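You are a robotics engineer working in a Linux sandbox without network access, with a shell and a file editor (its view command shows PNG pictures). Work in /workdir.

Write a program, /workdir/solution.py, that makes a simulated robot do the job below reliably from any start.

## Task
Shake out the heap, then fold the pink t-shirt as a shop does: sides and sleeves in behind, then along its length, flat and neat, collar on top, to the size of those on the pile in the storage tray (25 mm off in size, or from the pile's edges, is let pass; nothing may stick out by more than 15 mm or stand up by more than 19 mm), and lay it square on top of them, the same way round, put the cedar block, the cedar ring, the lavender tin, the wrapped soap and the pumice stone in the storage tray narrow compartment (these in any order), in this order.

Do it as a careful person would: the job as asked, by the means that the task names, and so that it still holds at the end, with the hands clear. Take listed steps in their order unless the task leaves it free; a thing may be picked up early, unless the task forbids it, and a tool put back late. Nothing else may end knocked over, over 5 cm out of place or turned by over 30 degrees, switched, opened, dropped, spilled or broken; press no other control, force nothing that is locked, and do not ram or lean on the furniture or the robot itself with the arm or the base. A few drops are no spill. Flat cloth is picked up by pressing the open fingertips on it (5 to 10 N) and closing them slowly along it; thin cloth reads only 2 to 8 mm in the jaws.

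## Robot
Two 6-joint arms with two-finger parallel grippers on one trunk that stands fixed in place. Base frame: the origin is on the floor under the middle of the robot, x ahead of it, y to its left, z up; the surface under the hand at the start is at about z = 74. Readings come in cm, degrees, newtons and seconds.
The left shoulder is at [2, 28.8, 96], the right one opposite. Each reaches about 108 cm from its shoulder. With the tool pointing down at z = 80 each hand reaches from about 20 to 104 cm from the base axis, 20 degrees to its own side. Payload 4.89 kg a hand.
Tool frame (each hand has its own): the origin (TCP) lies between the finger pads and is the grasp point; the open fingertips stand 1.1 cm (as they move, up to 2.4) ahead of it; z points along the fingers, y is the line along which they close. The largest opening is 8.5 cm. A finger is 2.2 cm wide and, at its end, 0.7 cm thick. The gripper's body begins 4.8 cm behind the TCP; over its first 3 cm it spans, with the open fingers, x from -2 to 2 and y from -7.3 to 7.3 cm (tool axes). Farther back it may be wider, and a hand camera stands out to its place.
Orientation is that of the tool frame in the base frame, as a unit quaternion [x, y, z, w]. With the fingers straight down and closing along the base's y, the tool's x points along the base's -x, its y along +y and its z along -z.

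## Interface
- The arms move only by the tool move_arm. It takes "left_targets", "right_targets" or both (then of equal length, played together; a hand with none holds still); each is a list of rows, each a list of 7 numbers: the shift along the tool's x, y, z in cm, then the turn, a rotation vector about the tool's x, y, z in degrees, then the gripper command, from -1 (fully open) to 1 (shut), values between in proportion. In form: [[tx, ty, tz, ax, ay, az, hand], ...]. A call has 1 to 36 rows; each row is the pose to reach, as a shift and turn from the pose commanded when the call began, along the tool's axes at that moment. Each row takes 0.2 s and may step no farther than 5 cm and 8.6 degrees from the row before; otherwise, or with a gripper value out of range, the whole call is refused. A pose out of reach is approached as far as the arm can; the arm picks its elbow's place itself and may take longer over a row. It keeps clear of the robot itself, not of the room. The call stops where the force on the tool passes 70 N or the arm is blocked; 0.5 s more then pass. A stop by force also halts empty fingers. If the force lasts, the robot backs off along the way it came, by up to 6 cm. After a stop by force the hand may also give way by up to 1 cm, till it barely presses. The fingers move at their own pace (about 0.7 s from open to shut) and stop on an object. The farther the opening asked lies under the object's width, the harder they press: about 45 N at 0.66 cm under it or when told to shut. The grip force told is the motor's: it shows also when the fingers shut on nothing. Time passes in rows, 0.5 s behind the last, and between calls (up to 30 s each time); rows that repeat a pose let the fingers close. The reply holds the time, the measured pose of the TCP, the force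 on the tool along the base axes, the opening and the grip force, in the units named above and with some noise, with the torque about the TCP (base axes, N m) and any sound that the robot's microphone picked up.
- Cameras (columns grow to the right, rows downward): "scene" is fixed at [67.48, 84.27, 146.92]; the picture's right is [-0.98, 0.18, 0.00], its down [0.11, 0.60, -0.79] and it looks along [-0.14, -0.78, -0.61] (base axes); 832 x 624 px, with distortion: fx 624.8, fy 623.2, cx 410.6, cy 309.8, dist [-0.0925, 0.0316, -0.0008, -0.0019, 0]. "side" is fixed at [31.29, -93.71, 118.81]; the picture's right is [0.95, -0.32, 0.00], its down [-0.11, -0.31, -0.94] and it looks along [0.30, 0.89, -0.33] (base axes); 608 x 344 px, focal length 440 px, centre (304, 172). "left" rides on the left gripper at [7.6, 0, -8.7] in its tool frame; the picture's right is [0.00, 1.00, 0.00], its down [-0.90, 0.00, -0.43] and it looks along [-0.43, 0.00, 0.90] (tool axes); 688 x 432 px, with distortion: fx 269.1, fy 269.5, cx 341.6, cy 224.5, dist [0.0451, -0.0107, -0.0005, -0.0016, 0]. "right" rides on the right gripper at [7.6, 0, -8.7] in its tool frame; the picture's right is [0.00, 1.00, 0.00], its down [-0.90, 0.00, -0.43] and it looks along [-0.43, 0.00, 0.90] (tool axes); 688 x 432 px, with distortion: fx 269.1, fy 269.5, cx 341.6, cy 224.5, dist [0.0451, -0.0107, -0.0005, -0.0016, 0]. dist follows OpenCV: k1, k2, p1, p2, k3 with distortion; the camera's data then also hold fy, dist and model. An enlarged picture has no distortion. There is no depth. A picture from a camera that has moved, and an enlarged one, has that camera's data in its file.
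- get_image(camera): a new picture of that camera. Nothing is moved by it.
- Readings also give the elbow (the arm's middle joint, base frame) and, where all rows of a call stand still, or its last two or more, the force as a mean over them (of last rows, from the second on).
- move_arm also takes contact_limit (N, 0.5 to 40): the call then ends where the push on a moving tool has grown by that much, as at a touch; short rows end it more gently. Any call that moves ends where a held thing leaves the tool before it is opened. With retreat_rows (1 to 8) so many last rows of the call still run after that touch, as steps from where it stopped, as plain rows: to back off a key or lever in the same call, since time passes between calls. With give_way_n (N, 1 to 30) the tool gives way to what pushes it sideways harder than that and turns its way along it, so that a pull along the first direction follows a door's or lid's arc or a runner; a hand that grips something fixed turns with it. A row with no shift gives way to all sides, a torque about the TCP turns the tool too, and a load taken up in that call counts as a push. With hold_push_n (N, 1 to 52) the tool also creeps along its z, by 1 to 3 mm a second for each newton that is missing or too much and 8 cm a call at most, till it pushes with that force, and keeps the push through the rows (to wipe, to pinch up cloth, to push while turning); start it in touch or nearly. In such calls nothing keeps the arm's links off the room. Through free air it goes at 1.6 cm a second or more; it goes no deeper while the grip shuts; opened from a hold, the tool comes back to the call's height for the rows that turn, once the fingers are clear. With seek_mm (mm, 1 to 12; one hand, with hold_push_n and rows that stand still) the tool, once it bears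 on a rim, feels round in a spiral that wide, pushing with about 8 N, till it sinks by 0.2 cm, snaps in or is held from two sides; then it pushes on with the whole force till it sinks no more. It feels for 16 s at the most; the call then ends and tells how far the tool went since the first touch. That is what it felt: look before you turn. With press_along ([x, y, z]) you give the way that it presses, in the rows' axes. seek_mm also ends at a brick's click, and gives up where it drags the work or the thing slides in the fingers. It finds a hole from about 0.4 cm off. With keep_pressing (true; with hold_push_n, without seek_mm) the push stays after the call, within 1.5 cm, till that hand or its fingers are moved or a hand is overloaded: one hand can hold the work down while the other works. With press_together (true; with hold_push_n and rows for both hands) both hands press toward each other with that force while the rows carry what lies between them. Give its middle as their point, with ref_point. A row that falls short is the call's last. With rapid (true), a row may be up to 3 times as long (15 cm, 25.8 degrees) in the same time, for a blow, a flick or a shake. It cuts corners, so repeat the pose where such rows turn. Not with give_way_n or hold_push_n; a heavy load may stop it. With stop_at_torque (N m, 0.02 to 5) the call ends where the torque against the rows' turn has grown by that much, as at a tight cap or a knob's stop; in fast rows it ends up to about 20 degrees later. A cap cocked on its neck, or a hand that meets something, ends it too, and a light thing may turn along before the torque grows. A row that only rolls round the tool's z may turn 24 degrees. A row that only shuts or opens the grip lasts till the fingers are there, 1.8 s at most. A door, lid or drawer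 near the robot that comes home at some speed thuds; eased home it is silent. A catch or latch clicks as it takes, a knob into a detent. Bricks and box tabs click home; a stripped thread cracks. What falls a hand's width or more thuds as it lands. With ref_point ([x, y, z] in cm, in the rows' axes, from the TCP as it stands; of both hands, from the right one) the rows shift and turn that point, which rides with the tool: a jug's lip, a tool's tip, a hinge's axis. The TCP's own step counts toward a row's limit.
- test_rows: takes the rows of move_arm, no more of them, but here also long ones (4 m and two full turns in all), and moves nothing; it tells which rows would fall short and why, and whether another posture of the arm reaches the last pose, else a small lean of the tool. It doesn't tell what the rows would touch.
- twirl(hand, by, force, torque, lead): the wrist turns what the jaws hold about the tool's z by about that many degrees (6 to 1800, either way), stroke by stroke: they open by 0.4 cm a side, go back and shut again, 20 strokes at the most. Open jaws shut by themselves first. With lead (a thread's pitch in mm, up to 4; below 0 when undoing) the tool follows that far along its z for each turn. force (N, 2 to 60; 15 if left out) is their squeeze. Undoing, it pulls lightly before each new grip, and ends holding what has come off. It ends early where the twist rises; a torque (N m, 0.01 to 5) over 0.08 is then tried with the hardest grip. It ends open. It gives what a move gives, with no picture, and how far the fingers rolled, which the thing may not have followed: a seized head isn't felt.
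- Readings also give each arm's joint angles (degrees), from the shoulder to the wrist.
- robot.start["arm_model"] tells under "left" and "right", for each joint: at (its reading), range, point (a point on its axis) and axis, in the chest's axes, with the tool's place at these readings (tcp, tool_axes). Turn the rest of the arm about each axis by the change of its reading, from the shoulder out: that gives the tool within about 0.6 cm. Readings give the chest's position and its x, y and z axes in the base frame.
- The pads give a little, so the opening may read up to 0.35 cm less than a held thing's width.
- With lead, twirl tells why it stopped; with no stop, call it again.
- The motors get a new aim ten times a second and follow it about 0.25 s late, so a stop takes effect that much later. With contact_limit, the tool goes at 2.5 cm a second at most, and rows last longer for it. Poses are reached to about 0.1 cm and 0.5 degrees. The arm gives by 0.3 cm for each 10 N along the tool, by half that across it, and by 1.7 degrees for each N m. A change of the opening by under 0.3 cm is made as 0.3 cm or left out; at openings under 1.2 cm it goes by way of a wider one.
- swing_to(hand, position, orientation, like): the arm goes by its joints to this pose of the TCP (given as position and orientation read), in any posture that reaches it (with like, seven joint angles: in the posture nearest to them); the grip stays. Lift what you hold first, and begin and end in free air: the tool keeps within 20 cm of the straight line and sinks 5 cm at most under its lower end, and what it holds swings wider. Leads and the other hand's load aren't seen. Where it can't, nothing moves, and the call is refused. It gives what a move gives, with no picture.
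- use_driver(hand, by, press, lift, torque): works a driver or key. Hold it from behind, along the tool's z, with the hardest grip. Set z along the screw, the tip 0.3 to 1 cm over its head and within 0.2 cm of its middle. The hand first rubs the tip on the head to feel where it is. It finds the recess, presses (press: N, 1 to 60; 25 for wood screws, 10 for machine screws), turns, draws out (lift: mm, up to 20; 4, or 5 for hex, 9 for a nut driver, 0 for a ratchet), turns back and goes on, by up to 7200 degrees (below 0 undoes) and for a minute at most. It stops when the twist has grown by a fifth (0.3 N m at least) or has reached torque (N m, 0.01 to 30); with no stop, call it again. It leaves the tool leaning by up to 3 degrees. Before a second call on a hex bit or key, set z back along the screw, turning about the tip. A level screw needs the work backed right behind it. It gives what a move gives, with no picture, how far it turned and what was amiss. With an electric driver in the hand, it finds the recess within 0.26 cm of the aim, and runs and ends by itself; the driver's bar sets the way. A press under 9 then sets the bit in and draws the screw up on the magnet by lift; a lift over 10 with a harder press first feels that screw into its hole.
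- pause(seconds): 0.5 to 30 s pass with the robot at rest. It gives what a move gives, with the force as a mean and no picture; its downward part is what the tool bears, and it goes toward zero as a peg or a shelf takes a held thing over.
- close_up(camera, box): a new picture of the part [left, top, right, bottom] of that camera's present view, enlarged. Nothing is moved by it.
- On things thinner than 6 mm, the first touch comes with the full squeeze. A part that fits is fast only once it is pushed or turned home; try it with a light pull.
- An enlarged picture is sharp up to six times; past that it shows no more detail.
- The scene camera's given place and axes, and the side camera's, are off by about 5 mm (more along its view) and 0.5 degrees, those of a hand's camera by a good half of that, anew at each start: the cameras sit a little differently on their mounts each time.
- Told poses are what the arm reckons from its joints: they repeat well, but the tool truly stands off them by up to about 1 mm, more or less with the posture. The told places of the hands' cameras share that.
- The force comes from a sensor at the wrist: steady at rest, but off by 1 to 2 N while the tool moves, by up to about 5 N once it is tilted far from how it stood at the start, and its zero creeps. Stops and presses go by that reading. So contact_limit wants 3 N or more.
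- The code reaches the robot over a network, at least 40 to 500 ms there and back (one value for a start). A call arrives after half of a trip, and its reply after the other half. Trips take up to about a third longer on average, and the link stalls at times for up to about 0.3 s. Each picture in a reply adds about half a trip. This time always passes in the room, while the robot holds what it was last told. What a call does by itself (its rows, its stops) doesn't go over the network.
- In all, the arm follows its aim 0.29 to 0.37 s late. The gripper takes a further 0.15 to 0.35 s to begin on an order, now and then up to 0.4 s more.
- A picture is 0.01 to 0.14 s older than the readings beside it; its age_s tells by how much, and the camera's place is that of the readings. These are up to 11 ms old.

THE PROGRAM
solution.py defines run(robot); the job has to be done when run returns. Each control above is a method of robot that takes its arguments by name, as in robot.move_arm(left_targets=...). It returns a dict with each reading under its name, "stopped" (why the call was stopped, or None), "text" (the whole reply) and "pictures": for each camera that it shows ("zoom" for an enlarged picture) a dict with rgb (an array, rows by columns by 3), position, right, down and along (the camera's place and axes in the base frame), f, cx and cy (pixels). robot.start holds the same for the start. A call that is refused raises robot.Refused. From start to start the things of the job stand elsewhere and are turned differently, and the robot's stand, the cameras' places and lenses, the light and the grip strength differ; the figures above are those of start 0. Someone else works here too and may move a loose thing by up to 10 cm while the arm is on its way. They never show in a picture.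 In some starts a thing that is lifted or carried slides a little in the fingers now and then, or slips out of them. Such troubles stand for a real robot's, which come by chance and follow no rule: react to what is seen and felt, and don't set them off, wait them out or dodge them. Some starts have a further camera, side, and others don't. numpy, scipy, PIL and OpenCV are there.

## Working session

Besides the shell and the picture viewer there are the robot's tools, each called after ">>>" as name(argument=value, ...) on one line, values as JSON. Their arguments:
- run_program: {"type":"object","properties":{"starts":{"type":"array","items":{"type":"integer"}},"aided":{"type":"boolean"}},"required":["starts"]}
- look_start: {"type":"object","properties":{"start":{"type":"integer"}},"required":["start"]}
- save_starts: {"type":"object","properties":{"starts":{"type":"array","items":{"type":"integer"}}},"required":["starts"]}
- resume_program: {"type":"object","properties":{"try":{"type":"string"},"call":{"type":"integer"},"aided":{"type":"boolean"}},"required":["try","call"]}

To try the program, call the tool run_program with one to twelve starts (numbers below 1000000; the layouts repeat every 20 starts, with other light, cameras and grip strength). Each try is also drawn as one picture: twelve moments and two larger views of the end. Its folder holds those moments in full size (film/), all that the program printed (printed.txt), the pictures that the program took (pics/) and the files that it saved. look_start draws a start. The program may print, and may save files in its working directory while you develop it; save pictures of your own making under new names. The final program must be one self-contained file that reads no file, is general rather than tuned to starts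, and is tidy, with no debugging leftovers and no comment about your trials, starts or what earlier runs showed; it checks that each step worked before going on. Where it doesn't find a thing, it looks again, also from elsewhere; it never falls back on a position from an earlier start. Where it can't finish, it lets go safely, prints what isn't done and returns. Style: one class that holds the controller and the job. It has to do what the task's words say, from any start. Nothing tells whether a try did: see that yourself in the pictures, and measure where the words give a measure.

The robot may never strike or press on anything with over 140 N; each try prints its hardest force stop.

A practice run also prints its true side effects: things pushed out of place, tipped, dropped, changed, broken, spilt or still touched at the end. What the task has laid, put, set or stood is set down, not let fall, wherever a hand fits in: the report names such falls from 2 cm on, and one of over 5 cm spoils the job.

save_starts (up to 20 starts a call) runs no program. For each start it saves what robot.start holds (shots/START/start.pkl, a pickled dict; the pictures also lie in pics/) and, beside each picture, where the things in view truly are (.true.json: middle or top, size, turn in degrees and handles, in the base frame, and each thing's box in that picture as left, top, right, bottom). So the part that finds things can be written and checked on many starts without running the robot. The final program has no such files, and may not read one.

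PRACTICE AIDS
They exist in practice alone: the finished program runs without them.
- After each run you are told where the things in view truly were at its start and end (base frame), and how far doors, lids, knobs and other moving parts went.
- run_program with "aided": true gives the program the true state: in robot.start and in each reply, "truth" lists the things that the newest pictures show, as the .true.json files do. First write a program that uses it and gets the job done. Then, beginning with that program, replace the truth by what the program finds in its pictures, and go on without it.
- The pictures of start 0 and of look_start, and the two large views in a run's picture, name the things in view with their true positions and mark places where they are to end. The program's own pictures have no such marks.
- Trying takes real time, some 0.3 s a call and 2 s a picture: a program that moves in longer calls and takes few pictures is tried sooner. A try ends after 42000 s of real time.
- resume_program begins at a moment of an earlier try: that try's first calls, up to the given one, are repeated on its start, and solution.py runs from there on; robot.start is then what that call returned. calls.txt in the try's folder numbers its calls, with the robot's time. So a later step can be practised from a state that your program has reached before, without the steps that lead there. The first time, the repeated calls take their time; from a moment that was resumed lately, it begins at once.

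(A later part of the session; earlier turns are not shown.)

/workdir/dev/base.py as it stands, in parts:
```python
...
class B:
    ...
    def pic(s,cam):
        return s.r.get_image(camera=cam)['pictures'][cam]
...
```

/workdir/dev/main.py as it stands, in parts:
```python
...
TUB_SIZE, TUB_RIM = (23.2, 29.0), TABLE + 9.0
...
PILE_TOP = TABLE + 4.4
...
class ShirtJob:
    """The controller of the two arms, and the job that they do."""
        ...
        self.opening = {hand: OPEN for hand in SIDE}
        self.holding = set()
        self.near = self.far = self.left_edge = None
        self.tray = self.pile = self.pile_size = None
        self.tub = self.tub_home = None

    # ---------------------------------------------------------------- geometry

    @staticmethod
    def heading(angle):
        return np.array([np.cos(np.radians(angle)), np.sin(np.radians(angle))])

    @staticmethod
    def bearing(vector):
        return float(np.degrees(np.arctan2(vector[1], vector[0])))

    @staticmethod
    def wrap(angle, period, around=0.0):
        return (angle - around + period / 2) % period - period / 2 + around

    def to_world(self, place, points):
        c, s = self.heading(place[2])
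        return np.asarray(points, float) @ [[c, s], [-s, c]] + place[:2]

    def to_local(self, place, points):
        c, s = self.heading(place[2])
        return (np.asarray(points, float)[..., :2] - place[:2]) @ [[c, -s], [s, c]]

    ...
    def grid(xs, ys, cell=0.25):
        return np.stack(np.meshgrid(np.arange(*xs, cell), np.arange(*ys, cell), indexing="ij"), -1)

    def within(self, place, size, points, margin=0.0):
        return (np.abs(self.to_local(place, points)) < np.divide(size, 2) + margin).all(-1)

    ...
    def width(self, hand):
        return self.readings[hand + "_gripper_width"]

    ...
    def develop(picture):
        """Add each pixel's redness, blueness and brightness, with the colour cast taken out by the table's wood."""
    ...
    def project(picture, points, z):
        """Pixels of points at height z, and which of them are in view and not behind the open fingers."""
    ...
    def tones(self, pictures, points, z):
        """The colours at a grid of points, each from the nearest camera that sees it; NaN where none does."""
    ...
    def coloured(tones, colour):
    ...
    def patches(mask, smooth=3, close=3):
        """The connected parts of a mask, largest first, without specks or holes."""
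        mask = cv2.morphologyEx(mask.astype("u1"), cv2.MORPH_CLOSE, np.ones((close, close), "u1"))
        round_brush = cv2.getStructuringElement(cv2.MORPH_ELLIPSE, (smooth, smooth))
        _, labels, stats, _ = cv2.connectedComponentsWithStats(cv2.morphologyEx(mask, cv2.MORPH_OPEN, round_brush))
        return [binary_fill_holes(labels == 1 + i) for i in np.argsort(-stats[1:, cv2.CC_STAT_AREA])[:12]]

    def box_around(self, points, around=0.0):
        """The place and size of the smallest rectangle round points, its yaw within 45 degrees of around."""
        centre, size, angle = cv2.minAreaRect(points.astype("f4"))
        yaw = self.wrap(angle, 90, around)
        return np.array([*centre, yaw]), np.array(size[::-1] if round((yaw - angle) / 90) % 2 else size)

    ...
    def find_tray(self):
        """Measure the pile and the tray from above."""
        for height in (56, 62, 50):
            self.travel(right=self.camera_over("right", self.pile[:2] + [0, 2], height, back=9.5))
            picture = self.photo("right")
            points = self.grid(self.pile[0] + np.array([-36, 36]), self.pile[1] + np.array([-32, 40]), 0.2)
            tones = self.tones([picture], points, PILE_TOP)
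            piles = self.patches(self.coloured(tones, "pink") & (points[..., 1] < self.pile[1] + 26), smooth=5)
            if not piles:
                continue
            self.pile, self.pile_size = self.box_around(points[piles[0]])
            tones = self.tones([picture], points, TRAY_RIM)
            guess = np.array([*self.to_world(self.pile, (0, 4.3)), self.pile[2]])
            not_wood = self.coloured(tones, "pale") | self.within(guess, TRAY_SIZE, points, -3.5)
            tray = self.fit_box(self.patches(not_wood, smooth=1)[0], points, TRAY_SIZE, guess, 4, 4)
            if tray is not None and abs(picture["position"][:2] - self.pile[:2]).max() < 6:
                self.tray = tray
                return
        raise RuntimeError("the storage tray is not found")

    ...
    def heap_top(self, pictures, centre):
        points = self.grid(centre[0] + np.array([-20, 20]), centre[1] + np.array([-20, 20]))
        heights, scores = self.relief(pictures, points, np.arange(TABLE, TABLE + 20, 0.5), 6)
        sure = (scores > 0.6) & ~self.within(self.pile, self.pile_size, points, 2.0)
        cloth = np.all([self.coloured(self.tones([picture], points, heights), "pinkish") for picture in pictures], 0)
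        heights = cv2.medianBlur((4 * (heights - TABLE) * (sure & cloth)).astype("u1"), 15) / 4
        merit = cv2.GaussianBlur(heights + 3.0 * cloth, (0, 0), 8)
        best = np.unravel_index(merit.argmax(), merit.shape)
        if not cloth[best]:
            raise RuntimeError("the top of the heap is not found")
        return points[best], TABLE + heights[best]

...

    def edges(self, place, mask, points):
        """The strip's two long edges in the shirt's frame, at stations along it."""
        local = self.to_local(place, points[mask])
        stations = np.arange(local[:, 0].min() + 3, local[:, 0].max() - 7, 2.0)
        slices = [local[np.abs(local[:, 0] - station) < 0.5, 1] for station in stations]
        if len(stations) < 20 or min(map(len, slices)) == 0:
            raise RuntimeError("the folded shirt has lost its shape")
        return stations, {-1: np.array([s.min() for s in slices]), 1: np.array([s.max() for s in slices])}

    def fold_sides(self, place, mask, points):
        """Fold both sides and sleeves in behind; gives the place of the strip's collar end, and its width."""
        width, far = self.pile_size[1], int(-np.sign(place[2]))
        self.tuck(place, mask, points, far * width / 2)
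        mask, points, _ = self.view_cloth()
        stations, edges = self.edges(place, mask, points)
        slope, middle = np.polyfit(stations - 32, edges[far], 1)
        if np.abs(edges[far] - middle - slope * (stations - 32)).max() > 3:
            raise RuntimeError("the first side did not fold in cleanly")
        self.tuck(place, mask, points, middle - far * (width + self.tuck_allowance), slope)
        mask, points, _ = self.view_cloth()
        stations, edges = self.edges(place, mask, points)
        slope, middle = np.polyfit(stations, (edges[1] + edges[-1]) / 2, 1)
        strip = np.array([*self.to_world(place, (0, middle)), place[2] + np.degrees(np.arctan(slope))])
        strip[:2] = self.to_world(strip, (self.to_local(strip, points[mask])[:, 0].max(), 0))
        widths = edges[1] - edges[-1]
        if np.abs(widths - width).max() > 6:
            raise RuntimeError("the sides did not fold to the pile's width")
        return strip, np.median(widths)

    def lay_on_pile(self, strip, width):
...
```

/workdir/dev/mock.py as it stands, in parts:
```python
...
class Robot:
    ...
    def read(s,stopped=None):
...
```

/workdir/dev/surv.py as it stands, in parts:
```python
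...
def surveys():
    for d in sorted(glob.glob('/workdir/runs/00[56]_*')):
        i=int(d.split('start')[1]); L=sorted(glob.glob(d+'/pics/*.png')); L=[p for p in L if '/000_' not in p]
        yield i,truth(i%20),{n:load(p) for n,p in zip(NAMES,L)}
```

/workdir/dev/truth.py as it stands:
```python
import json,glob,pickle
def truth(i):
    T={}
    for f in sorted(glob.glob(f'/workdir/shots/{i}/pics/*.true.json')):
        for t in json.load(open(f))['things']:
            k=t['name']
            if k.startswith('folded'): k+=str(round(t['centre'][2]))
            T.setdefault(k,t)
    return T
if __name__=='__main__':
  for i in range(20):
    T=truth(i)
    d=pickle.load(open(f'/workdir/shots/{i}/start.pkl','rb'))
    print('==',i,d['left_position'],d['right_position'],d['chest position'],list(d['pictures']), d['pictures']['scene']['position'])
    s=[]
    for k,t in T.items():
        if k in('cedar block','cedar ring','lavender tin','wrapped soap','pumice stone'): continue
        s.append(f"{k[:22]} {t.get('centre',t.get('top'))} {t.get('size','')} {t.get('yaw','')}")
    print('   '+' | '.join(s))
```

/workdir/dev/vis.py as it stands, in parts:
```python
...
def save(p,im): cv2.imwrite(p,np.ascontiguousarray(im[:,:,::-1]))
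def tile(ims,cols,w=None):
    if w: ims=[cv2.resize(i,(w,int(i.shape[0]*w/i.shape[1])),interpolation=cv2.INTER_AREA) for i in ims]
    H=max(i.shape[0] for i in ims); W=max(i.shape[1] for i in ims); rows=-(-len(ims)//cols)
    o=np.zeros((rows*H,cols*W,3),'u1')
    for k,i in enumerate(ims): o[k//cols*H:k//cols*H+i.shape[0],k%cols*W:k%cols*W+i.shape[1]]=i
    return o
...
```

```bash
cd /workdir; sed -n 900,930p dev/main.py; cat dev/mock.py; cat dev/surv.py; cat /tmp/t2.py; cat dev/base.py | head -80
```

```text
                missing.append(name)
            edge += gap + length
        return missing

    # ---------------------------------------------------------------- the job

    def run(self):
        self.survey()
        self.clear_tub(self.left_edge - TUB_SIZE[1] / 2 - 8)
        self.do_shirt()
        self.do_things()
        self.travel(right=self.rest("right"))
        if self.tub_home is not None:
            self.move_tub(self.tub_home)
        self.travel(left=self.rest("left"))


def run(robot):
    ShirtJob(robot).run()
import sys,pickle,os,numpy as np,cv2
from scipy.spatial.transform import Rotation as Rot
from scipy.spatial import Delaunay
from scipy.sparse import csr_matrix,csgraph
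sys.path.insert(0,'/workdir/dev')
from kin import ik,gap
from truth import truth
from vis import project
HALF=[(25,0),(25,45),(34,41),(41,56),(23,67),(9,71),(0,68)]
TABLE=[(23,55),(18,60),(28,50),(28,60),(28,50),(23,55),(28,60),(23,45),(28,50),(28,60),(23,55),(23,60),(28,50),(23,50),(23,65),(28,65),(23,65),(23,55),(28,60),(23,45)]
class Cloth:
    def __init__(s,c,rng):
        O=np.array(HALF+[(-x,y) for x,y in HALF[-2::-1]],float); P=[]
        for a,b in zip(O,np.roll(O,-1,0)):
            n=max(1,round(np.linalg.norm(b-a)/3)); P+=[a+(b-a)*i/n for i in range(n)]
        Of=O.astype('f4')
        P+=[(x+1.5*(j%2),y) for j,y in enumerate(np.arange(0,75,2.6)) for x in np.arange(-45,45,3) if cv2.pointPolygonTest(Of,(float(x+1.5*(j%2)),float(y)),True)>1.6]
        s.uv=U=np.array(P,float); T=Delaunay(U).simplices
        s.T=T=np.array([t for t in T if cv2.pointPolygonTest(Of,tuple(map(float,U[t].mean(0))),True)>.2])
        E={}
        for t in T:
            for i in range(3): E.setdefault(tuple(sorted((t[i],t[(i+1)%3]))),[]).append(t[(i+2)%3])
        e=np.array(list(E)); bnd=np.array([v for v in E.values() if len(v)==2]); s.E=np.vstack([e,bnd]); s.k=np.r_[np.ones(len(e)),np.full(len(bnd),.02)]
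        s.L=np.linalg.norm(U[s.E[:,0]]-U[s.E[:,1]],axis=1); n=len(U); m=len(s.E)
        s.A=csr_matrix((np.r_[np.ones(m),-np.ones(m)],(np.r_[np.arange(m),np.arange(m)],s.E.T.ravel())),(m,n)); s.At=s.A.T.tocsr()
        D=np.linalg.norm(U[:,None]-U[None],axis=2); s.G=csgraph.shortest_path(csr_matrix(np.where(D<8,D,0)))
        s.own=[np.argmin(np.linalg.norm(U-q,axis=1)) for q in[(-25,0),(25,0),(-HALF[3][0],HALF[3][1]),HALF[3],HALF[-1]]]
        X=U-U.mean(0)
        for i in range(7):
            a=rng.uniform(0,6.3); d=np.array([np.cos(a),np.sin(a)]); t=X@d; k=np.quantile(t,.65); X=X-2*np.maximum(t-k,0)[:,None]*d
        s.x=np.c_[X-X.mean(0)+c[:2],74.3+rng.uniform(0,2,n)]; s.v=np.zeros((n,3)); s.pin={}; s.lay=rng.uniform(0,.05,n)
    def step(s,poses,dt,box):
        if not s.pin and np.abs(s.v).max()<1: return
        s.v[:,2]-=981*dt; s.v*=1-2.0*dt; y=s.x+s.v*dt
        tg=[(i,poses[h][0]+o@poses[h][1].T) for h,(i,o) in s.pin.items()]
        for i,t in tg:
            d=y-t[0]; r=np.linalg.norm(d,axis=1)+1e-9; y-=d*(np.maximum(r-s.G[i[0]]-1,0)/r)[:,None]
        on=(s.x[:,0]>box[0])&(s.x[:,1]<box[1])&(s.x[:,2]>73)
        for it in range(10):
            d=s.A@y; r=np.sqrt((d*d).sum(1))+1e-9; y-=s.At@(d*(s.k*(1-s.L/r)*.25)[:,None])
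            for i,t in tg: y[i]=t
        pen=np.where(on,np.maximum(74.3-y[:,2],0),0); y[:,2]+=pen
        m=y[:,:2]-s.x[:,:2]; r=np.linalg.norm(m,axis=1)+1e-9; y[:,:2]-=m*np.minimum(1,.8*pen/r)[:,None]
        s.v=(y-s.x)/dt; s.x=y
def rect(c,size,yaw,z):
    a=np.radians(yaw); u=np.array([np.cos(a),np.sin(a)]); v=np.array([-u[1],u[0]])
    return np.array([[*(np.array(c[:2])+u*i*size[0]/2+v*j*size[1]/2),z] for i,j in((1,1),(1,-1),(-1,-1),(-1,1))])
class Robot:
    class Refused(Exception): pass
    def __init__(s,i,seed=0,out='/tmp/mock'):
        s.d=pickle.load(open(f'/workdir/shots/{i}/start.pkl','rb')); s.T=truth(i); s.t=0; s.out=out; os.makedirs(out,exist_ok=True); s.n=0
        s.P={h:(np.array(s.d[h+'_position']),Rot.from_quat(s.d[h+'_orientation']).as_matrix()) for h in('left','right')}; s.g={'left':-1,'right':-1}
        c=np.array(s.T['pink t-shirt']['centre']); s.c=Cloth(c,np.random.default_rng(seed+i))
        s.x0,s.y1=TABLE[i]
        s.start=dict(s.d); s.start['truth']=s.truth(); s.warn=set(); s.frames=[]
    def truth(s):
        t=dict(s.T['pink t-shirt']); x=s.c.x; t.update(centre=x.mean(0).round(1).tolist(),own_corners=x[s.c.own[:4]].round(1).tolist(),neck=x[s.c.own[4]].round(1).tolist(),top_z=round(x[:,2].max(),1))
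        return [t]+[v for k,v in s.T.items() if k!='pink t-shirt']
    def read(s,stopped=None):
        r={'clock':s.t,'stopped':stopped,'text':'','pictures':{},'truth':s.truth()}
        F={h:np.zeros(3) for h in s.P}
        if len(s.c.pin)==2:
            d=s.P['left'][0]-s.P['right'][0]; n=np.linalg.norm(d); f=max(0,n-s.c.G[np.ix_(s.c.pin['left'][0],s.c.pin['right'][0])].min())*1.5
            F['left']=-d/n*f; F['right']=d/n*f
        for h,(p,R) in s.P.items():
            q=ik(h,p,R)[0]
            r.update({h+'_position':p.round(2).tolist(),h+'_orientation':Rot.from_matrix(R).as_quat().tolist(),h+'_wrist_force':F[h].round(1).tolist(),h+'_torque':[0,0,0],h+'_gripper_width':round(max((1-s.g[h])*4.25,.5*(h in s.c.pin)),2),h+'_grip_force':40*(s.g[h]>.9),h+'_joint angles':[0]*7 if q is None else [*q[:2],0,*q[2:]]})
        return r
    def move_arm(s,left_targets=None,right_targets=None,rapid=False,hold_push_n=None,contact_limit=None,**kw):
        tr={h:np.array(v,float) for h,v in(('left',left_targets),('right',right_targets)) if v is not None}; s.n+=1
        N={len(v) for v in tr.values()}; assert len(N)==1; N=N.pop(); assert 1<=N<=36
        P0=dict(s.P); k=3 if rapid else 1; seq={}
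        for h,v in tr.items():
            assert v.shape[1]==7 and np.isfinite(v).all() and abs(v[:,6]).max()<=1
            w=np.vstack([np.zeros(7),v]); Rs=Rot.from_rotvec(w[:,3:6],degrees=True)
            assert np.linalg.norm(np.diff(w[:,:3],axis=0),axis=1).max()<=5*k,'step'
            assert np.degrees((Rs[:-1].inv()*Rs[1:]).magnitude()).max()<=8.6*k,'turn'
            seq[h]=[(P0[h][0]+P0[h][1]@a[:3],P0[h][1]@r) for a,r in zip(w,Rs.as_matrix())]
            if hold_push_n: seq[h]=[(np.r_[p[:2],min(p[2],76.5)],R) for p,R in seq[h]]
        for i in range(N+2):
            j=min(i,N-1)
            for f in np.arange(1,21)/20:
                if i<N:
                    for h in tr: s.P[h]=(seq[h][j][0]*(1-f)+seq[h][j+1][0]*f,seq[h][j+1][1])
                s.c.step(s.P,.01,(s.x0,s.y1))
            for h in tr:
                g=tr[h][j,6]
                if g>.9>=s.g[h]:
                    o=(s.c.x-s.P[h][0])@s.P[h][1]; d=np.linalg.norm(o-[0,0,2],axis=1); idx=np.argsort(d)[:2]
                    if d[idx[0]]<3.5 or (s.P[h][0][2]<90 and np.hypot(*o[idx[0],:2])<3.5 and s.t<40): s.c.pin[h]=(idx,o[idx]*[1,0,0]+[0,0,1.5])
                if g<.7: s.c.pin.pop(h,None)
                s.g[h]=g
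            S={h:ik(h,*s.P[h]) for h in s.P}
            w=[f'{h} {S[h][2]} at {s.P[h][0].round()}' for h in S if S[h][2]]
            if all(v[1] is not None for v in S.values()):
                g=gap(S['left'][1],S['right'][1])
                if g<3: w.append(f'arms gap {g:.1f}')
                for h in S:
                    if S[h][1][:,0].max()>s.x0+77: w.append(f'{h} wall')
            for x in w:
                key=(s.n,x[:9])
                if key not in s.warn: s.warn.add(key); print(f'   !! call {s.n} row {i}:',x)
        s.t+=N*.2+.5
        s.frames.append(s.render(dict(position=np.array([0,25,190.]),right=np.array([0,-1.,0]),down=np.array([-.866,0,-.5]),along=np.array([.5,0,-.866]),f=200,cx=160,cy=130),(240,320),True))
        return s.read()
    def pause(s,seconds):
        for i in range(int(seconds*100)): s.c.step(s.P,.01,(s.x0,s.y1))
        s.t+=seconds; return s.read()
    def render(s,c,shape,arms=False):
        im=np.full((*shape,3),(190,185,205),'u1'); T=s.T
        def poly(Q,col,fine=8):
            Q=np.vstack([np.linspace(a,b,fine,endpoint=False) for a,b in zip(Q,np.roll(Q,-1,0))]); u,v=project(c,Q); k=u>-9e3
            if k.sum()>2: cv2.fillPoly(im,[(np.c_[u,v][k]*16).astype('i4')],col,shift=4)
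        poly(rect((s.x0+40,s.y1-70),(80,140),0,74),(190,150,105),60)
        t=T['storage tray']; poly(rect(t['centre'],t['size'],t['yaw'],77),(200,195,188))
        t=T['folded pink t-shirt77']; poly(rect(t['centre'],t['size'],t['yaw'],78.4),(185,115,132))
        u,v=project(c,s.c.x); Q=np.c_[u,v][s.c.T]; X=s.c.x[s.c.T]; n=np.cross(X[:,1]-X[:,0],X[:,2]-X[:,0]); n/=np.linalg.norm(n,axis=1)[:,None]+1e-9
        for i in np.argsort(-np.linalg.norm(X.mean(1)-c['position'],axis=1)):
            if Q[i].min()>-9e3:
                k=(.7+.3*abs(n[i,2]))*(1 if n[i]@c['along']<0 else .88); cv2.fillConvexPoly(im,(Q[i]*16).astype('i4'),(200*k,130*k,148*k),shift=4)
        if arms:
            for h in s.P:
                p=ik(h,*s.P[h])[1]
                if p is not None: u,v=project(c,p); cv2.polylines(im,[np.c_[u,v].astype('i4')],False,(0,0,0),2)
            cv2.putText(im,f'{s.n} {s.t:.0f}s',(3,14),0,.5,(0,0,0),1)
        return im
    def cam(s,camera):
        c=dict(s.d['pictures'][camera])
        if camera in s.P:
            p,R=s.P[camera]; c.update(position=p+R@[7.6,0,-8.7],right=R[:,1],down=R@[-.9027,0,-.4303],along=R@[-.4303,0,.9027])
        return c
    def get_image(s,camera):
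        c=s.cam(camera); c['rgb']=s.render(c,c['rgb'].shape[:2]); s.t+=.2
        if camera in s.P:
            cv2.fillPoly(c['rgb'],[np.array([[0,380],[150,330],[215,270],[240,272],[235,330],[190,432],[0,432]]),np.array([[688,380],[535,330],[470,270],[442,272],[447,330],[495,432],[688,432]])],(30,30,30))
        cv2.imwrite(f'{s.out}/{s.n:03}_{camera}.png',c['rgb'][:,:,::-1]); return {'pictures':{camera:c},'stopped':None}
    def close_up(s,camera,box):
        c=s.cam(camera); H,W=c['rgb'].shape[:2]; k=min(W/(box[2]-box[0]),W/(box[3]-box[1])); c.pop('dist',None); c.pop('fy',None)
        c.update(f=c['f']*k,cx=(c['cx']-box[0])*k,cy=(c['cy']-box[1])*k); c['rgb']=s.render(c,(int((box[3]-box[1])*k),int((box[2]-box[0])*k))); s.t+=.2
        return {'pictures':{'zoom':c},'stopped':None}
if __name__=='__main__':
    import runpy,shutil,traceback
    from vis import tile,save
    shutil.rmtree('/tmp/mock',ignore_errors=True)
    r=Robot(int(sys.argv[1]),int(sys.argv[2]) if len(sys.argv)>2 else 0); os.chdir('/tmp/mock')
    try: runpy.run_path('/workdir/solution.py')['run'](r)
    except Exception: traceback.print_exc()
    print('time',r.t); save('/workdir/dev/o.png',tile(r.frames[-36:],6))
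import sys,glob,re; sys.path.insert(0,'/workdir/dev')
from vis import *
from truth import truth
TABLE=[(23,55),(18,60),(28,50),(28,60),(28,50),(23,55),(28,60),(23,45),(28,50),(28,60),(23,55),(23,60),(28,50),(23,50),(23,65),(28,65),(23,65),(23,55),(28,60),(23,45)]
NAMES='AL AR BL BR CL CR CZ DL DR DZ EL ER EZ FR'.split()
def surveys():
    for d in sorted(glob.glob('/workdir/runs/00[56]_*')):
        i=int(d.split('start')[1]); L=sorted(glob.glob(d+'/pics/*.png')); L=[p for p in L if '/000_' not in p]
        yield i,truth(i%20),{n:load(p) for n,p in zip(NAMES,L)}
import sys,time; sys.path.insert(0,'dev')
from surv import *
import main; from main import *
class Rb: start={}
for i,T,P in surveys():
    j=ShirtJob(Rb); D={k:j.develop(v) for k,v in P.items()}; x0,y1=TABLE[i%20] if 0 else __import__('surv').TABLE[i%20]
    pics=[D[k] for k in('AL','AR','BL') if k in D]
    t=time.time(); ok=j.read_survey(pics,j.grid((5,125),(-100,85),.5))
    s=f'{i} {ok} {time.time()-t:.1f}s edges {j.near-x0:.1f} {j.far-x0-80:.1f} {j.left_edge-y1:.1f} tub0 {None if j.tub is None else j.tub.round()[:2]}'
    if 'BR' in D:
        j.travel=lambda **k:None; j.photo=lambda h:D['BR']; j.find_tray()
        e=lambda a,t,k=90:np.r_[a[:2]-t['centre'][:2],j.wrap(a[2]-t['yaw'],k)].round(1)
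        s+=f" pile {e(j.pile,T['folded pink t-shirt77'])} {j.pile_size.round(1)} tray {e(j.tray,T['storage tray'])}"
        j.photo=lambda h:D['CL']; j.find_tub()
        if 'clothes tub' in T: s+=f" tub {e(j.tub,T['clothes tub'],180)}"
        t=time.time(); c=np.array(T['pink t-shirt']['centre'][:2]); top,h=j.heap_top([D['DL'],D['EL']],c); s+=f' heap {(top-c).round(1)} {h} {time.time()-t:.1f}s'
        s+='\n     '
        for n in THINGS:
            r=j.spot_thing(n,D['ER'],D['ER']['position'][:2],24,1.4); s+=f' {n[-5:]} '+(str(e(r[0],T[n],180))+str(r[1]) if r else 'NONE')
    print(s)
import time, json, pickle
import numpy as np, cv2
from scipy.spatial.transform import Rotation as Rot, Slerp
OPEN, SHUT = -1.0, 1.0
def unit(v):
    v=np.asarray(v,float); return v/np.linalg.norm(v)
def frame(z,y):
    z=unit(z); y=np.asarray(y,float); y=unit(y-z*(y@z)); return np.column_stack([np.cross(y,z),y,z])
def down(yaw=0):
    a=np.radians(yaw); return frame([0,0,-1],[-np.sin(a),np.cos(a),0])
def look(eye,target,up=(0,0,1)):
    """tool pose whose camera is at eye looking at target; up = world direction of the picture's down (tool -x) side"""
    a=unit(np.subtract(target,eye)); d=np.asarray(up,float); d=unit(d-a*(d@a)); r=np.cross(d,a)
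    C=np.column_stack([r,d,a]); T=np.column_stack([[0,1,0],unit([-.903,0,-.43]),unit([-.43,0,.903])])
    R=C@T.T
    return np.asarray(eye,float)-R@np.array([7.6,0,-8.7]),R
TABLE=[(23,55),(18,60),(28,50),(28,60),(28,50),(23,55),(28,60),(23,45),(28,50),(28,60),(23,55),(23,60),(28,50),(23,50),(23,65),(28,65),(23,65),(23,55),(28,60),(23,45)]
_log=open('log.txt','w')
def say(*a): print(*a,file=_log,flush=True)
def which(robot):
    return int(np.linalg.norm(np.array([[54.5, 13.38, 108.55], [61.09, 15.64, 110.04], [55.78, 5.69, 103.56], [57.25, 19.49, 106.69], [62.82, 15.59, 102.21], [54.45, 13.5, 106.48], [52.14, 20.66, 108.48], [55.82, 4.96, 106.48], [55.04, 10.57, 108.28], [55.0, 11.04, 104.44], [53.74, 16.17, 108.2], [55.04, 10.64, 108.45], [55.9, 4.27, 102.39], [55.35, 8.63, 102.94], [54.61, 12.3, 102.64], [56.49, 21.81, 109.39], [63.46, 25.85, 111.45], [55.75, 5.6, 106.07], [59.71, 21.68, 111.01], [56.08, 0.16, 107.53]])-robot.start['left_position'],axis=1).argmin())
def project(c,P):
    D=np.asarray(P,float)-c['position']; z=D@c['along']; zz=np.where(z>1e-3,z,1e-3); x=D@c['right']/zz; y=D@c['down']/zz
    ok=(z>1)&(x*x+y*y<2.6)
    if c.get('dist') is not None:
        k1,k2,p1,p2,k3=c['dist']; r=x*x+y*y; s=1+r*(k1+r*(k2+r*k3))
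        x,y=x*s+2*p1*x*y+p2*(r+2*x*x),y*s+p1*(r+2*y*y)+2*p2*x*y
    u=c['cx']+c['f']*x; v=c['cy']+c.get('fy',c['f'])*y
    return np.where(ok,u,-1e4),np.where(ok,v,-1e4)
def pink(rgb):
    f=np.log(cv2.GaussianBlur(rgb.astype('f4'),(0,0),1)+3); u=f[...,0]-f[...,1]; v=f[...,2]-f[...,1]
    return (u>.15)&(u<1.0)&(v>-.04)&(u+2*v>.27)&(v<.9*u)&(f[...,1]>3.2)&(u-2*v<.7)
def blob(c,G):
    u,v=project(c,G); m=cv2.remap(pink(c['rgb']).astype('u1'),u.astype('f4'),v.astype('f4'),cv2.INTER_NEAREST)
    m=cv2.morphologyEx(cv2.morphologyEx(m,cv2.MORPH_OPEN,np.ones((3,3))),cv2.MORPH_CLOSE,np.ones((5,5)))
    n,l,st,_=cv2.connectedComponentsWithStats(m)
    return G[l==1+st[1:,4].argmax()] if n>1 else np.zeros((0,3))
def flat(x,y,z=74.3,res=.25):
    X,Y=np.meshgrid(np.arange(*x,res),np.arange(*y,res),indexing='ij'); return np.stack([X,Y,np.full_like(X,z)],-1)
SIDE={'left':1,'right':-1}; OTHER={'left':'right','right':'left'}
def grip(w): return float(np.clip(1-w/4.25,-1,1))
def reach(h,p,pitch,yaw=None):
    d=np.array([p[0]-6,p[1]-42*SIDE[h]]); a=np.arctan2(d[1],d[0])+SIDE[h]*np.arcsin(min(.9,13.4/np.linalg.norm(d)))
    return Rot.from_rotvec(np.radians(pitch)*np.array([np.sin(a),-np.cos(a),0])).as_matrix()@down(np.degrees(a) if yaw is None else yaw)
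def wrap(a,m=180): return (a+m/2)%m-m/2
class B:
    def __init__(s,robot):
        s.r=robot; s.last=robot.start; s.t0=time.time()
        s.g={h:float(np.clip(1-2*s.last[h+'_gripper_width']/8.5,-1,1)) for h in('left','right')}
        for h in s.g:
            if s.last[h+'_grip_force']>10: s.g[h]=1.0
    def pos(s,h): return np.array(s.last[h+'_position'],float)
    def rot(s,h): return Rot.from_quat(s.last[h+'_orientation']).as_matrix()
    def log(s,tag=''):
        L=s.last; s.k=getattr(s,'k',0)+1; r=lambda v:' '.join(f'{x:.1f}' for x in v)
        say(f"{time.time()-s.t0:.0f}s c{L['clock']:.1f} {tag} {L['stopped'] or ''}",*[f"| {h[0]} {r(L[h+'_position'])} F {r(L[h+'_wrist_force'])} w{L[h+'_gripper_width']}" for h in('left','right')])
        t=s.true()
        if t: s.T=t; say('      T',' , '.join(r(p) for p in t['own_corners']+[t['neck']]),'top',t['top_z'],'open',t['lies_open'])
    def true(s,name='pink t-shirt'):
        for t in s.last.get('truth',[]) or []:
            if t['name']==name: return t
    def rows(s,h,poses):
        p0,R0=s.pos(h),s.rot(h)
        return [[*map(float,R0.T@(p-p0)),*map(float,Rot.from_matrix(R0.T@R).as_rotvec(degrees=True)),float(g)] for p,R,g in poses]
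    def play(s,tr,**kw):
        n=max(len(v) for v in tr.values()); k=int(np.ceil(n/36)); m=int(np.ceil(n/k))
        for i in range(0,n,m):
            s.last=s.r.move_arm(**{h+'_targets':s.rows(h,v[i:i+m]) for h,v in tr.items()},**kw)
            for h,v in tr.items(): s.g[h]=v[min(i+m,n)-1][2]
            if s.last['stopped']: break
        return s.last
    def track(s,legs,step=4.5,turn=7.5):
        hs=sorted({h for l in legs for h in l if h in s.g}); cur={h:(s.pos(h),s.rot(h),s.g[h]) for h in hs}; tr={h:[] for h in hs}
        for l in legs:
            to={}
            n=l.get('n',1)
            for h in hs:
                t=list(l.get(h,()))+[None]*3
                to[h]=tuple(c if v is None else (np.asarray(v,float)) for c,v in zip(cur[h],t))
                n=max(n,int(np.ceil(np.linalg.norm(to[h][0]-cur[h][0])/l.get('step',step))),int(np.ceil(np.degrees(Rot.from_matrix(cur[h][1].T@to[h][1]).magnitude())/l.get('turn',turn))))
```

View /workdir/start0/pics/000_scene.png

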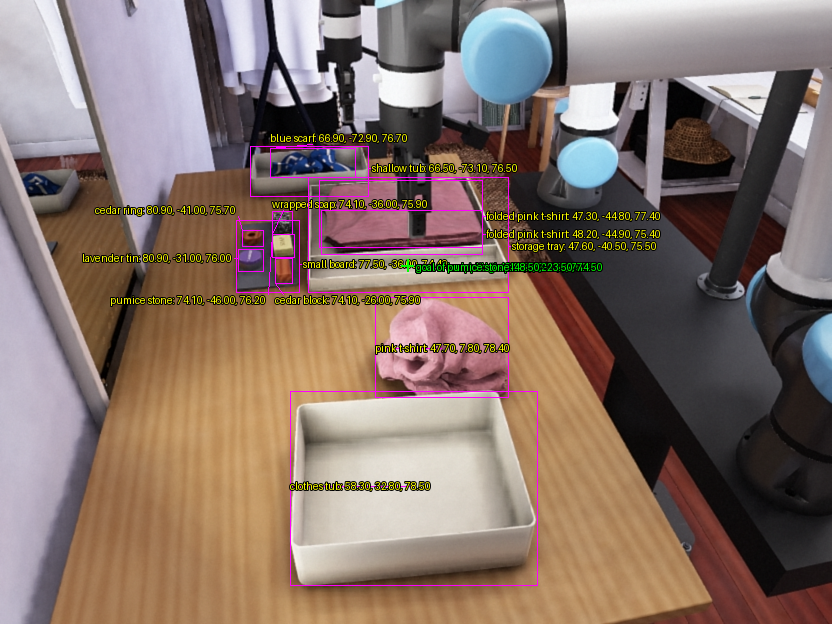

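```bash
cd /workdir; cat dev/vis.py dev/truth.py dev/kin.py; cat > /tmp/t3.py <<'E'
import sys; sys.path.insert(0,'dev')
from surv import *
from main import *
class Rb: start={}
ims=[]
for i,T,P in surveys():
    if 'BR' not in P: continue
    j=ShirtJob(Rb); t=T['folded pink t-shirt77']; pl=np.array([*t['centre'][:2],t['yaw']])
    if len(ims)<2: print(t, T.get('folded pink t-shirt75'))
    pl[2]=j.wrap(pl[2],90)
    g=j.grid((-23,23),(-19,19),.1); pic=j.develop(P['BR']); u,v,s=j.project(pic,j.to_world(pl,g),78.4)
    im=cv2.remap(pic['rgb'],u,v,cv2.INTER_CUBIC); cv2.rectangle(im,(47,44),(333,416),(0,255,0),1); ims.append(im[::-1,::-1].copy())
save('dev/o.png',tile(ims[:8],4))
E
python3 /tmp/t3.py
```

```text
import json, numpy as np, cv2
def load(p):
    p=p.replace('.png','')
    d=json.load(open(p+'.json')); d={k:(np.array(v,float) if isinstance(v,list) else v) for k,v in d.items()}
    d['rgb']=cv2.imread(p+'.png')[:,:,::-1].copy(); return d
def project(c,P):
    D=np.asarray(P,float)-c['position']; z=D@c['along']; zz=np.where(z>1e-3,z,1e-3); x=D@c['right']/zz; y=D@c['down']/zz
    ok=(z>1)&(x*x+y*y<2.6)
    if 'dist' in c and c['dist'] is not None:
        k1,k2,p1,p2,k3=c['dist']; r=x*x+y*y; s=1+r*(k1+r*(k2+r*k3))
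        x,y=x*s+2*p1*x*y+p2*(r+2*x*x),y*s+p1*(r+2*y*y)+2*p2*x*y
    u=c['cx']+c['f']*x; v=c['cy']+c.get('fy',c['f'])*y
    return np.where(ok,u,-1e4),np.where(ok,v,-1e4)
def ortho(c,z=74,x=(10,115),y=(-105,75),res=.2):
    xs=np.arange(x[1],x[0],-res); ys=np.arange(y[1],y[0],-res)
    X,Y=np.meshgrid(xs,ys,indexing='ij'); u,v=project(c,np.stack([X,Y,np.full_like(X,z)],-1))
    return cv2.remap(c['rgb'],u.astype('f4'),v.astype('f4'),cv2.INTER_LINEAR)
def grid(im,x=(10,115),y=(-105,75),res=.2,step=10):
    im=im.copy()
    for a in range(int(np.ceil(x[0]/step))*step,int(x[1]),step):
        r=int((x[1]-a)/res); cv2.putText(im,str(a),(0,r),0,.4,(255,255,0),1)
        for b in range(int(np.ceil(y[0]/step))*step,int(y[1]),step):
            cv2.drawMarker(im,(int((y[1]-b)/res),r),(0,255,255),0,5)
    for b in range(int(np.ceil(y[0]/step))*step,int(y[1]),step): cv2.putText(im,str(b),(int((y[1]-b)/res)-8,10),0,.4,(255,255,0),1)
    return im
def save(p,im): cv2.imwrite(p,np.ascontiguousarray(im[:,:,::-1]))
def tile(ims,cols,w=None):
    if w: ims=[cv2.resize(i,(w,int(i.shape[0]*w/i.shape[1])),interpolation=cv2.INTER_AREA) for i in ims]
    H=max(i.shape[0] for i in ims); W=max(i.shape[1] for i in ims); rows=-(-len(ims)//cols)
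    o=np.zeros((rows*H,cols*W,3),'u1')
    for k,i in enumerate(ims): o[k//cols*H:k//cols*H+i.shape[0],k%cols*W:k%cols*W+i.shape[1]]=i
    return o
def label(im,t):
    im=np.ascontiguousarray(im).copy(); cv2.putText(im,str(t),(5,25),0,.8,(0,0,0),4); cv2.putText(im,str(t),(5,25),0,.8,(0,255,0),2); return im
import json,glob,pickle
def truth(i):
    T={}
    for f in sorted(glob.glob(f'/workdir/shots/{i}/pics/*.true.json')):
        for t in json.load(open(f))['things']:
            k=t['name']
            if k.startswith('folded'): k+=str(round(t['centre'][2]))
            T.setdefault(k,t)
    return T
if __name__=='__main__':
  for i in range(20):
    T=truth(i)
    d=pickle.load(open(f'/workdir/shots/{i}/start.pkl','rb'))
    print('==',i,d['left_position'],d['right_position'],d['chest position'],list(d['pictures']), d['pictures']['scene']['position'])
    s=[]
    for k,t in T.items():
        if k in('cedar block','cedar ring','lavender tin','wrapped soap','pumice stone'): continue
        s.append(f"{k[:22]} {t.get('centre',t.get('top'))} {t.get('size','')} {t.get('yaw','')}")
    print('   '+' | '.join(s))
import numpy as np
from scipy.spatial.transform import Rotation as Rot
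def ik(hand,p,R):
    """returns (q, points, problem)"""
    p=np.array(p,float); R=np.array(R,float)
    if hand=='right':
        M=np.diag([1,-1,1.]); p=M@p; R=M@R@M
    b=np.array([6,42,96.]); w=p-R[:,2]*24.2-b; D=np.hypot(w[0],w[1]); bad=[]
    if D<13.5: return None,None,'axis'
    phi=np.arctan2(w[1],w[0])+np.arcsin(13.4/D)
    f=np.array([np.cos(phi),np.sin(phi),0]); l=np.array([-f[1],f[0],0]); z=R[:,2]
    a=np.cross(z,l); s=np.linalg.norm(a); a=a/max(s,1e-9)
    q6=np.degrees(np.arccos(np.clip(-z@l,-1,1)))
    w1=w-10*a; r,h=w1@f,w1[2]; d=np.hypot(r,h)
    c=(d*d-42.5**2-39.2**2)/(2*42.5*39.2)
    if c>np.cos(np.radians(2)): bad.append(f'reach+{d-81.68:.1f}')
    q4=np.arccos(np.clip(c,-1,1)); q2=np.arctan2(r,h)-np.arctan2(39.2*np.sin(q4),42.5+39.2*np.cos(q4))
    q5=np.degrees(q2+q4-np.arctan2(a@f,a[2]))+90
    if q5>300: q5-=360
    q7=np.degrees(np.arctan2(-R[:,0]@np.cross(-z,a),-R[:,0]@a))
    q=np.array([-np.degrees(phi),np.degrees(q2),np.degrees(q4),q5,q6,q7])
    for i,(lo,hi) in enumerate([(-170,170),(-95,112),(0,164),(-66,273),(12,168),(-175,175)]):
        if not lo<=q[i]<=hi: bad.append(f'q{i}={q[i]:.0f}')
    e=b+42.5*(np.sin(q2)*f+np.cos(q2)*np.array([0,0,1.])); W1=b+r*f+np.array([0,0,h])
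    pts=np.array([b-13.8*l,e-13.8*l,e,W1,W1-13.4*l,b+w,p-R[:,2]*8,p])
    if hand=='right': pts=pts*[1,-1,1]
    return q,pts,' '.join(bad)
RAD=np.array([6,6,5,5,5,4.8,2.5])
def gap(A,B):
    t=np.linspace(0,1,9)[None,:,None]
    a=(A[:-1,None]*(1-t)+A[1:,None]*t).reshape(-1,3); b=(B[:-1,None]*(1-t)+B[1:,None]*t).reshape(-1,3); r=np.repeat(RAD,9)
    return (np.linalg.norm(a[:,None]-b[None],axis=2)-r[:,None]-r[None]).min()
if __name__=='__main__':
    R=Rot.from_quat([0,1,0,0]).as_matrix()
    print(ik('left',[54.5,13.38,108.55],R)[0],ik('right',[57.82,-43.97,102.72],R)[0])
{'name': 'folded pink t-shirt', 'centre': [47.3, -44.8, 77.4], 'size': [28.6, 37.2, 2.0], 'yaw': -92.0, 'tilt': 0, 'foot_top_z': [76.5, 78.4], 'box': [-25, 34, 46, 220]} {'name': 'folded pink t-shirt', 'centre': [48.2, -44.9, 75.4], 'size': [28.6, 37.2, 2.0], 'yaw': -94.0, 'tilt': 0, 'foot_top_z': [74.1, 76.7], 'box': [-25, -7, 59, 214]}
{'name': 'folded pink t-shirt', 'centre': [43.2, -37.3, 77.4], 'size': [28.6, 37.2, 2.0], 'yaw': -96.0, 'tilt': 0, 'foot_top_z': [76.5, 78.4], 'box': [-25, -7, 51, 150]} {'name': 'folded pink t-shirt', 'centre': [43.9, -37.8, 75.4], 'size': [28.6, 37.2, 2.0], 'yaw': -97.0, 'tilt': 0, 'foot_top_z': [74.1, 76.7], 'box': [7, -7, 64, 147]}
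```

View /workdir/dev/o.png

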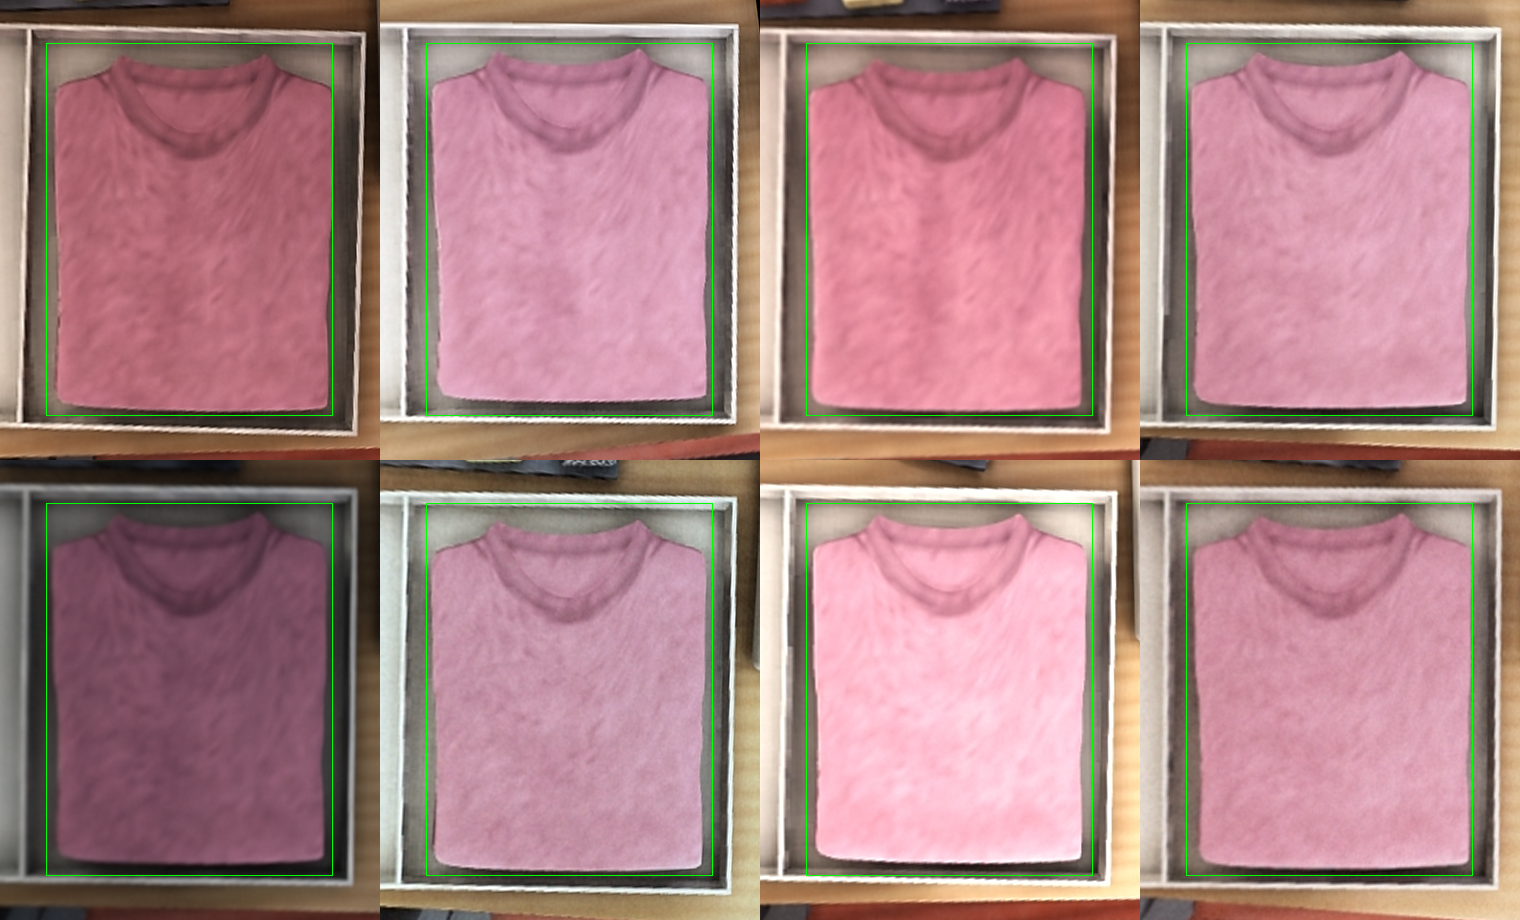

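```bash
cd /workdir; python3 - <<'E'
import re
s=open('dev/main.py').read()
s=s.replace('''        mask = cv2.morphologyEx(mask.astype("u1"), cv2.MORPH_CLOSE, np.ones((close, close), "u1"))
        round_brush = cv2.getStructuringElement(cv2.MORPH_ELLIPSE, (smooth, smooth))
        _, labels, stats, _ = cv2.connectedComponentsWithStats(cv2.morphologyEx(mask, cv2.MORPH_OPEN, round_brush))
        return [binary_fill_holes(labels == 1 + i) for i in np.argsort(-stats[1:, cv2.CC_STAT_AREA])[:12]]
''','''        mask = binary_fill_holes(cv2.morphologyEx(mask.astype("u1"), cv2.MORPH_CLOSE, np.ones((close, close), "u1")))
        round_brush = cv2.getStructuringElement(cv2.MORPH_ELLIPSE, (smooth, smooth))
        mask = cv2.morphologyEx(mask.astype("u1"), cv2.MORPH_OPEN, round_brush)
        _, labels, stats, _ = cv2.connectedComponentsWithStats(mask)
        return [labels == 1 + i for i in np.argsort(-stats[1:, cv2.CC_STAT_AREA])[:12]]
''')
s=s.replace('''    @staticmethod
    def outline(*lines):''','''    def long_edges(self, place, cloth):
        """Stations along a folded shirt, short of its ends, and at each its two edges across it."""
        local = self.to_local(place, cloth)
        stations = np.arange(local[:, 0].min() + 3, local[:, 0].max() - 7, 2.0)
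        slices = [local[np.abs(local[:, 0] - station) < 0.5, 1] for station in stations]
        if len(stations) < 8 or min(map(len, slices)) == 0:
            raise RuntimeError("the folded shirt has lost its shape")
        return stations, {-1: np.array([s.min() for s in slices]), 1: np.array([s.max() for s in slices])}

    def measure_fold(self, guess, cloth):
        """The place of the middle of a folded shirt, its yaw as that of guess, and its length and width."""
        stations, edges = self.long_edges(guess, cloth)
        slope, offset = np.polyfit(stations, (edges[1] + edges[-1]) / 2, 1)
        place = np.array([*self.to_world(guess, (0, offset)), guess[2] + np.degrees(np.arctan(slope))])
        along = self.to_local(place, cloth)[:, 0]
        place[:2] = self.to_world(place, ((along.min() + along.max()) / 2, 0))
        return place, np.array([np.ptp(along), np.median(edges[1] - edges[-1])])

    @staticmethod
    def outline(*lines):''')
s=s.replace('''            tones = self.tones([picture], points, PILE_TOP)
            piles = self.patches(self.coloured(tones, "pink") & (points[..., 1] < self.pile[1] + 26), smooth=5)
            if not piles:
                continue
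            self.pile, self.pile_size = self.box_around(points[piles[0]])
''','''            tones = self.tones([picture], points, PILE_TOP - 1)
            piles = self.patches(self.coloured(tones, "pink") & (points[..., 1] < self.pile[1] + 26))
            if not piles:
                continue
            self.pile, self.pile_size = self.measure_fold(self.pile, points[piles[0]])
''')
s=s.replace('''        sure = (scores > 0.6) & ~self.within(self.pile, self.pile_size, points, 2.0)
        cloth = np.all([self.coloured(self.tones([picture], points, heights), "pinkish") for picture in pictures], 0)
''','''        sure = (scores > 0.6) & ~self.within(self.pile, self.pile_size, points, 2.0)
        cloth = np.all([self.coloured(self.tones([picture], points, heights), "pinkish") for picture in pictures], 0)
        if self.tub is not None:
            cloth &= ~self.within(self.tub, TUB_SIZE, points, 2.0)
''')
a=s.index('    def edges(self, place, mask, points):'); b=s.index('    def fold_sides(')
s=s[:a]+s[b:]
s=s.replace('self.edges(place, mask, points)','self.long_edges(place, points[mask])')
s=s.replace('''        slope, middle = np.polyfit(stations, (edges[1] + edges[-1]) / 2, 1)
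        strip = np.array([*self.to_world(place, (0, middle)), place[2] + np.degrees(np.arctan(slope))])
        strip[:2] = self.to_world(strip, (self.to_local(strip, points[mask])[:, 0].max(), 0))
        widths = edges[1] - edges[-1]
        if np.abs(widths - width).max() > 6:
            raise RuntimeError("the sides did not fold to the pile's width")
        return strip, np.median(widths)
''','''        if np.abs(edges[1] - edges[-1] - width).max() > 6:
            raise RuntimeError("the sides did not fold to the pile's width")
        strip, size = self.measure_fold(place, points[mask])
        strip[:2] = self.to_world(strip, (size[0] / 2, 0))
        return strip, size[1]
''')
open('dev/main.py','w').write(s)
E
python3 /tmp/t2.py
```

```text
0 True 0.1s edges 1.0 0.0 0.0 tub0 [58. 33.] pile [-0.5 -0.5 -0.6] [36.6 27.9] tray [ 0.  -0.2 -0.7] tub [0.2 0.1 0. ] heap [3.  1.3] 87.5 0.4s
      block [-0.  -0.3  0.4]74.8  soap [-0.  -0.2 -0.8]74.8 stone [-0.  -0.1  0.4]74.8  ring [  0.1  -0.3 -86. ]74.8 r tin [ 0.  -0.3  4. ]74.8
1 True 0.1s edges 0.5 0.0 0.0 tub0 [62. 40.] pile [ 0.2 -0.1  0.9] [36.6 27.9] tray [ 0.6 -0.2 -0.3] tub [-0.1  0.5  0.5] heap [2.2 1.5] 87.5 0.4s
      block [ 0.5 -0.2  1.5]74.8  soap [ 0.7 -0.   4. ]74.8 stone [ 0.7  0.4 -2.5]74.8  ring [  0.5  -0.  -78. ]74.8 r tin [  0.4  -0.2 -78. ]74.8
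12 True 0.1s edges 0.5 0.0 -0.5 tub0 [73. 27.] pile [-0.6  0.2 -0.1] [36.4 27.9] tray [-0.2  0.2 -0. ] tub [-0.1  0.1  0.7] heap [1.5 0.5] 87.5 0.3s
      block [-0.2 -0.  -0.2]74.8  soap [-0.1  0.3  0.4]74.8 stone [-0.   0.8 -4. ]74.8  ring [-0.3  0.3 60.3]74.8 r tin [-0.2  0.1  4. ]74.8
19 True 0.1s edges 0.5 0.0 -0.5 tub0 [62. 23.] pile [-0.6 -0.   0.1] [37.9 28.2] tray [ 0.  -0.2  0.5] tub [-0.  -0.1  0.2] heap [-2.2 -0.3] 87.5 0.3s
      block [ 0.1 -0.   2.3]74.8  soap [ 0.2 -0.   0.4]74.8 stone [ 0.1  0.2 -4. ]74.8  ring [  0.2   0.  -86. ]74.8 r tin [0.2 0.  4. ]74.8
2 True 0.1s edges 0.5 1.0 -0.5 tub0 [84. 32.]
5 True 0.1s edges 0.5 0.0 -1.0 tub0 [61. 34.] pile [0.1 0.  0.5] [36.3 27.7] tray [ 0.4 -0.   0.6] tub [-0.  -0.3  0.4] heap [-2.2 -0.5] 87.5 0.3s
      block [ 0.4 -0.2  0.8]74.8  soap [ 0.3 -0.  -0.4]74.8 stone [ 0.2  0.7 -4. ]74.8  ring [  0.2   0.1 -41. ]74.8 r tin [  0.2  -0.1 -86. ]74.8
16 True 0.1s edges 0.5 0.0 -0.5 tub0 [65. 47.] pile [-1.1  0.1 -0.3] [37.4 27.7] tray [-0.4  0.1  0.1] tub [-0.2  0.   0.1] heap [2.  0.2] 87.5 0.3s
      block [-0.2 -0.  -0.2]74.8  soap [-0.2  0.1  0.3]74.8 stone [-0.3  0.6 -4. ]74.8  ring [ -0.4   0.2 -86. ]74.8 r tin [-0.4 -0.1  4. ]74.8
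27 True 0.1s edges 0.5 0.0 -1.0 tub0 [60. 21.] pile [-0.1  0.1 -0.2] [36.1 27.5] tray [ 0.2  0.  -0.1] tub [-0.  -0.1 -0. ] heap [-2.2 -0.3] 87.5 0.3s
      block [ 0.4 -0.4 -0.8]74.8  soap [ 0.5 -0.1  0.1]74.8 stone [ 0.4  0.7 -1.3]74.8  ring [  0.2   0.2 -75.6]74.8 r tin [ 0.2 -0.2 18. ]74.8
33 True 0.1s edges 1.0 0.5 0.0 tub0 [73. 34.] pile [-0.8 -0.4  0.7] [37.9 28.1] tray [-0.  -0.3 -0.4] tub [ 0.2  0.2 -0.3] heap [2.2 1. ] 87.5 0.3s
      block [ 0.  -0.4  1. ]74.8  soap [ 0.  -0.3  0.1]74.8 stone [-0.   0.3 -4. ]74.8  ring [-0.  -0.2  4. ]74.8 r tin [-0.1 -0.3  4. ]74.8
4 True 0.1s edges 0.5 0.0 -0.5 tub0 [77. 32.] pile [-0.8  1.2  1.6] [37.9 30.4] tray [ 0.1  0.1 -0.4] tub [-0.  -0.2 -0.2] heap [2.5 0.5] 87.5 0.2s
      block [ 0.1 -0.1  1.7]74.8  soap [ 0.2  0.1 -0.3]74.8 stone [ 0.1  0.7 -4. ]74.8  ring [  0.1   0.1 -86. ]74.8 r tin [ 0.  -0.1  4. ]74.8
48 True 0.1s edges 0.0 -0.5 -1.0 tub0 [76. 32.]
9 True 0.1s edges 0.5 0.0 -6.0 tub0 [82. 44.]
```

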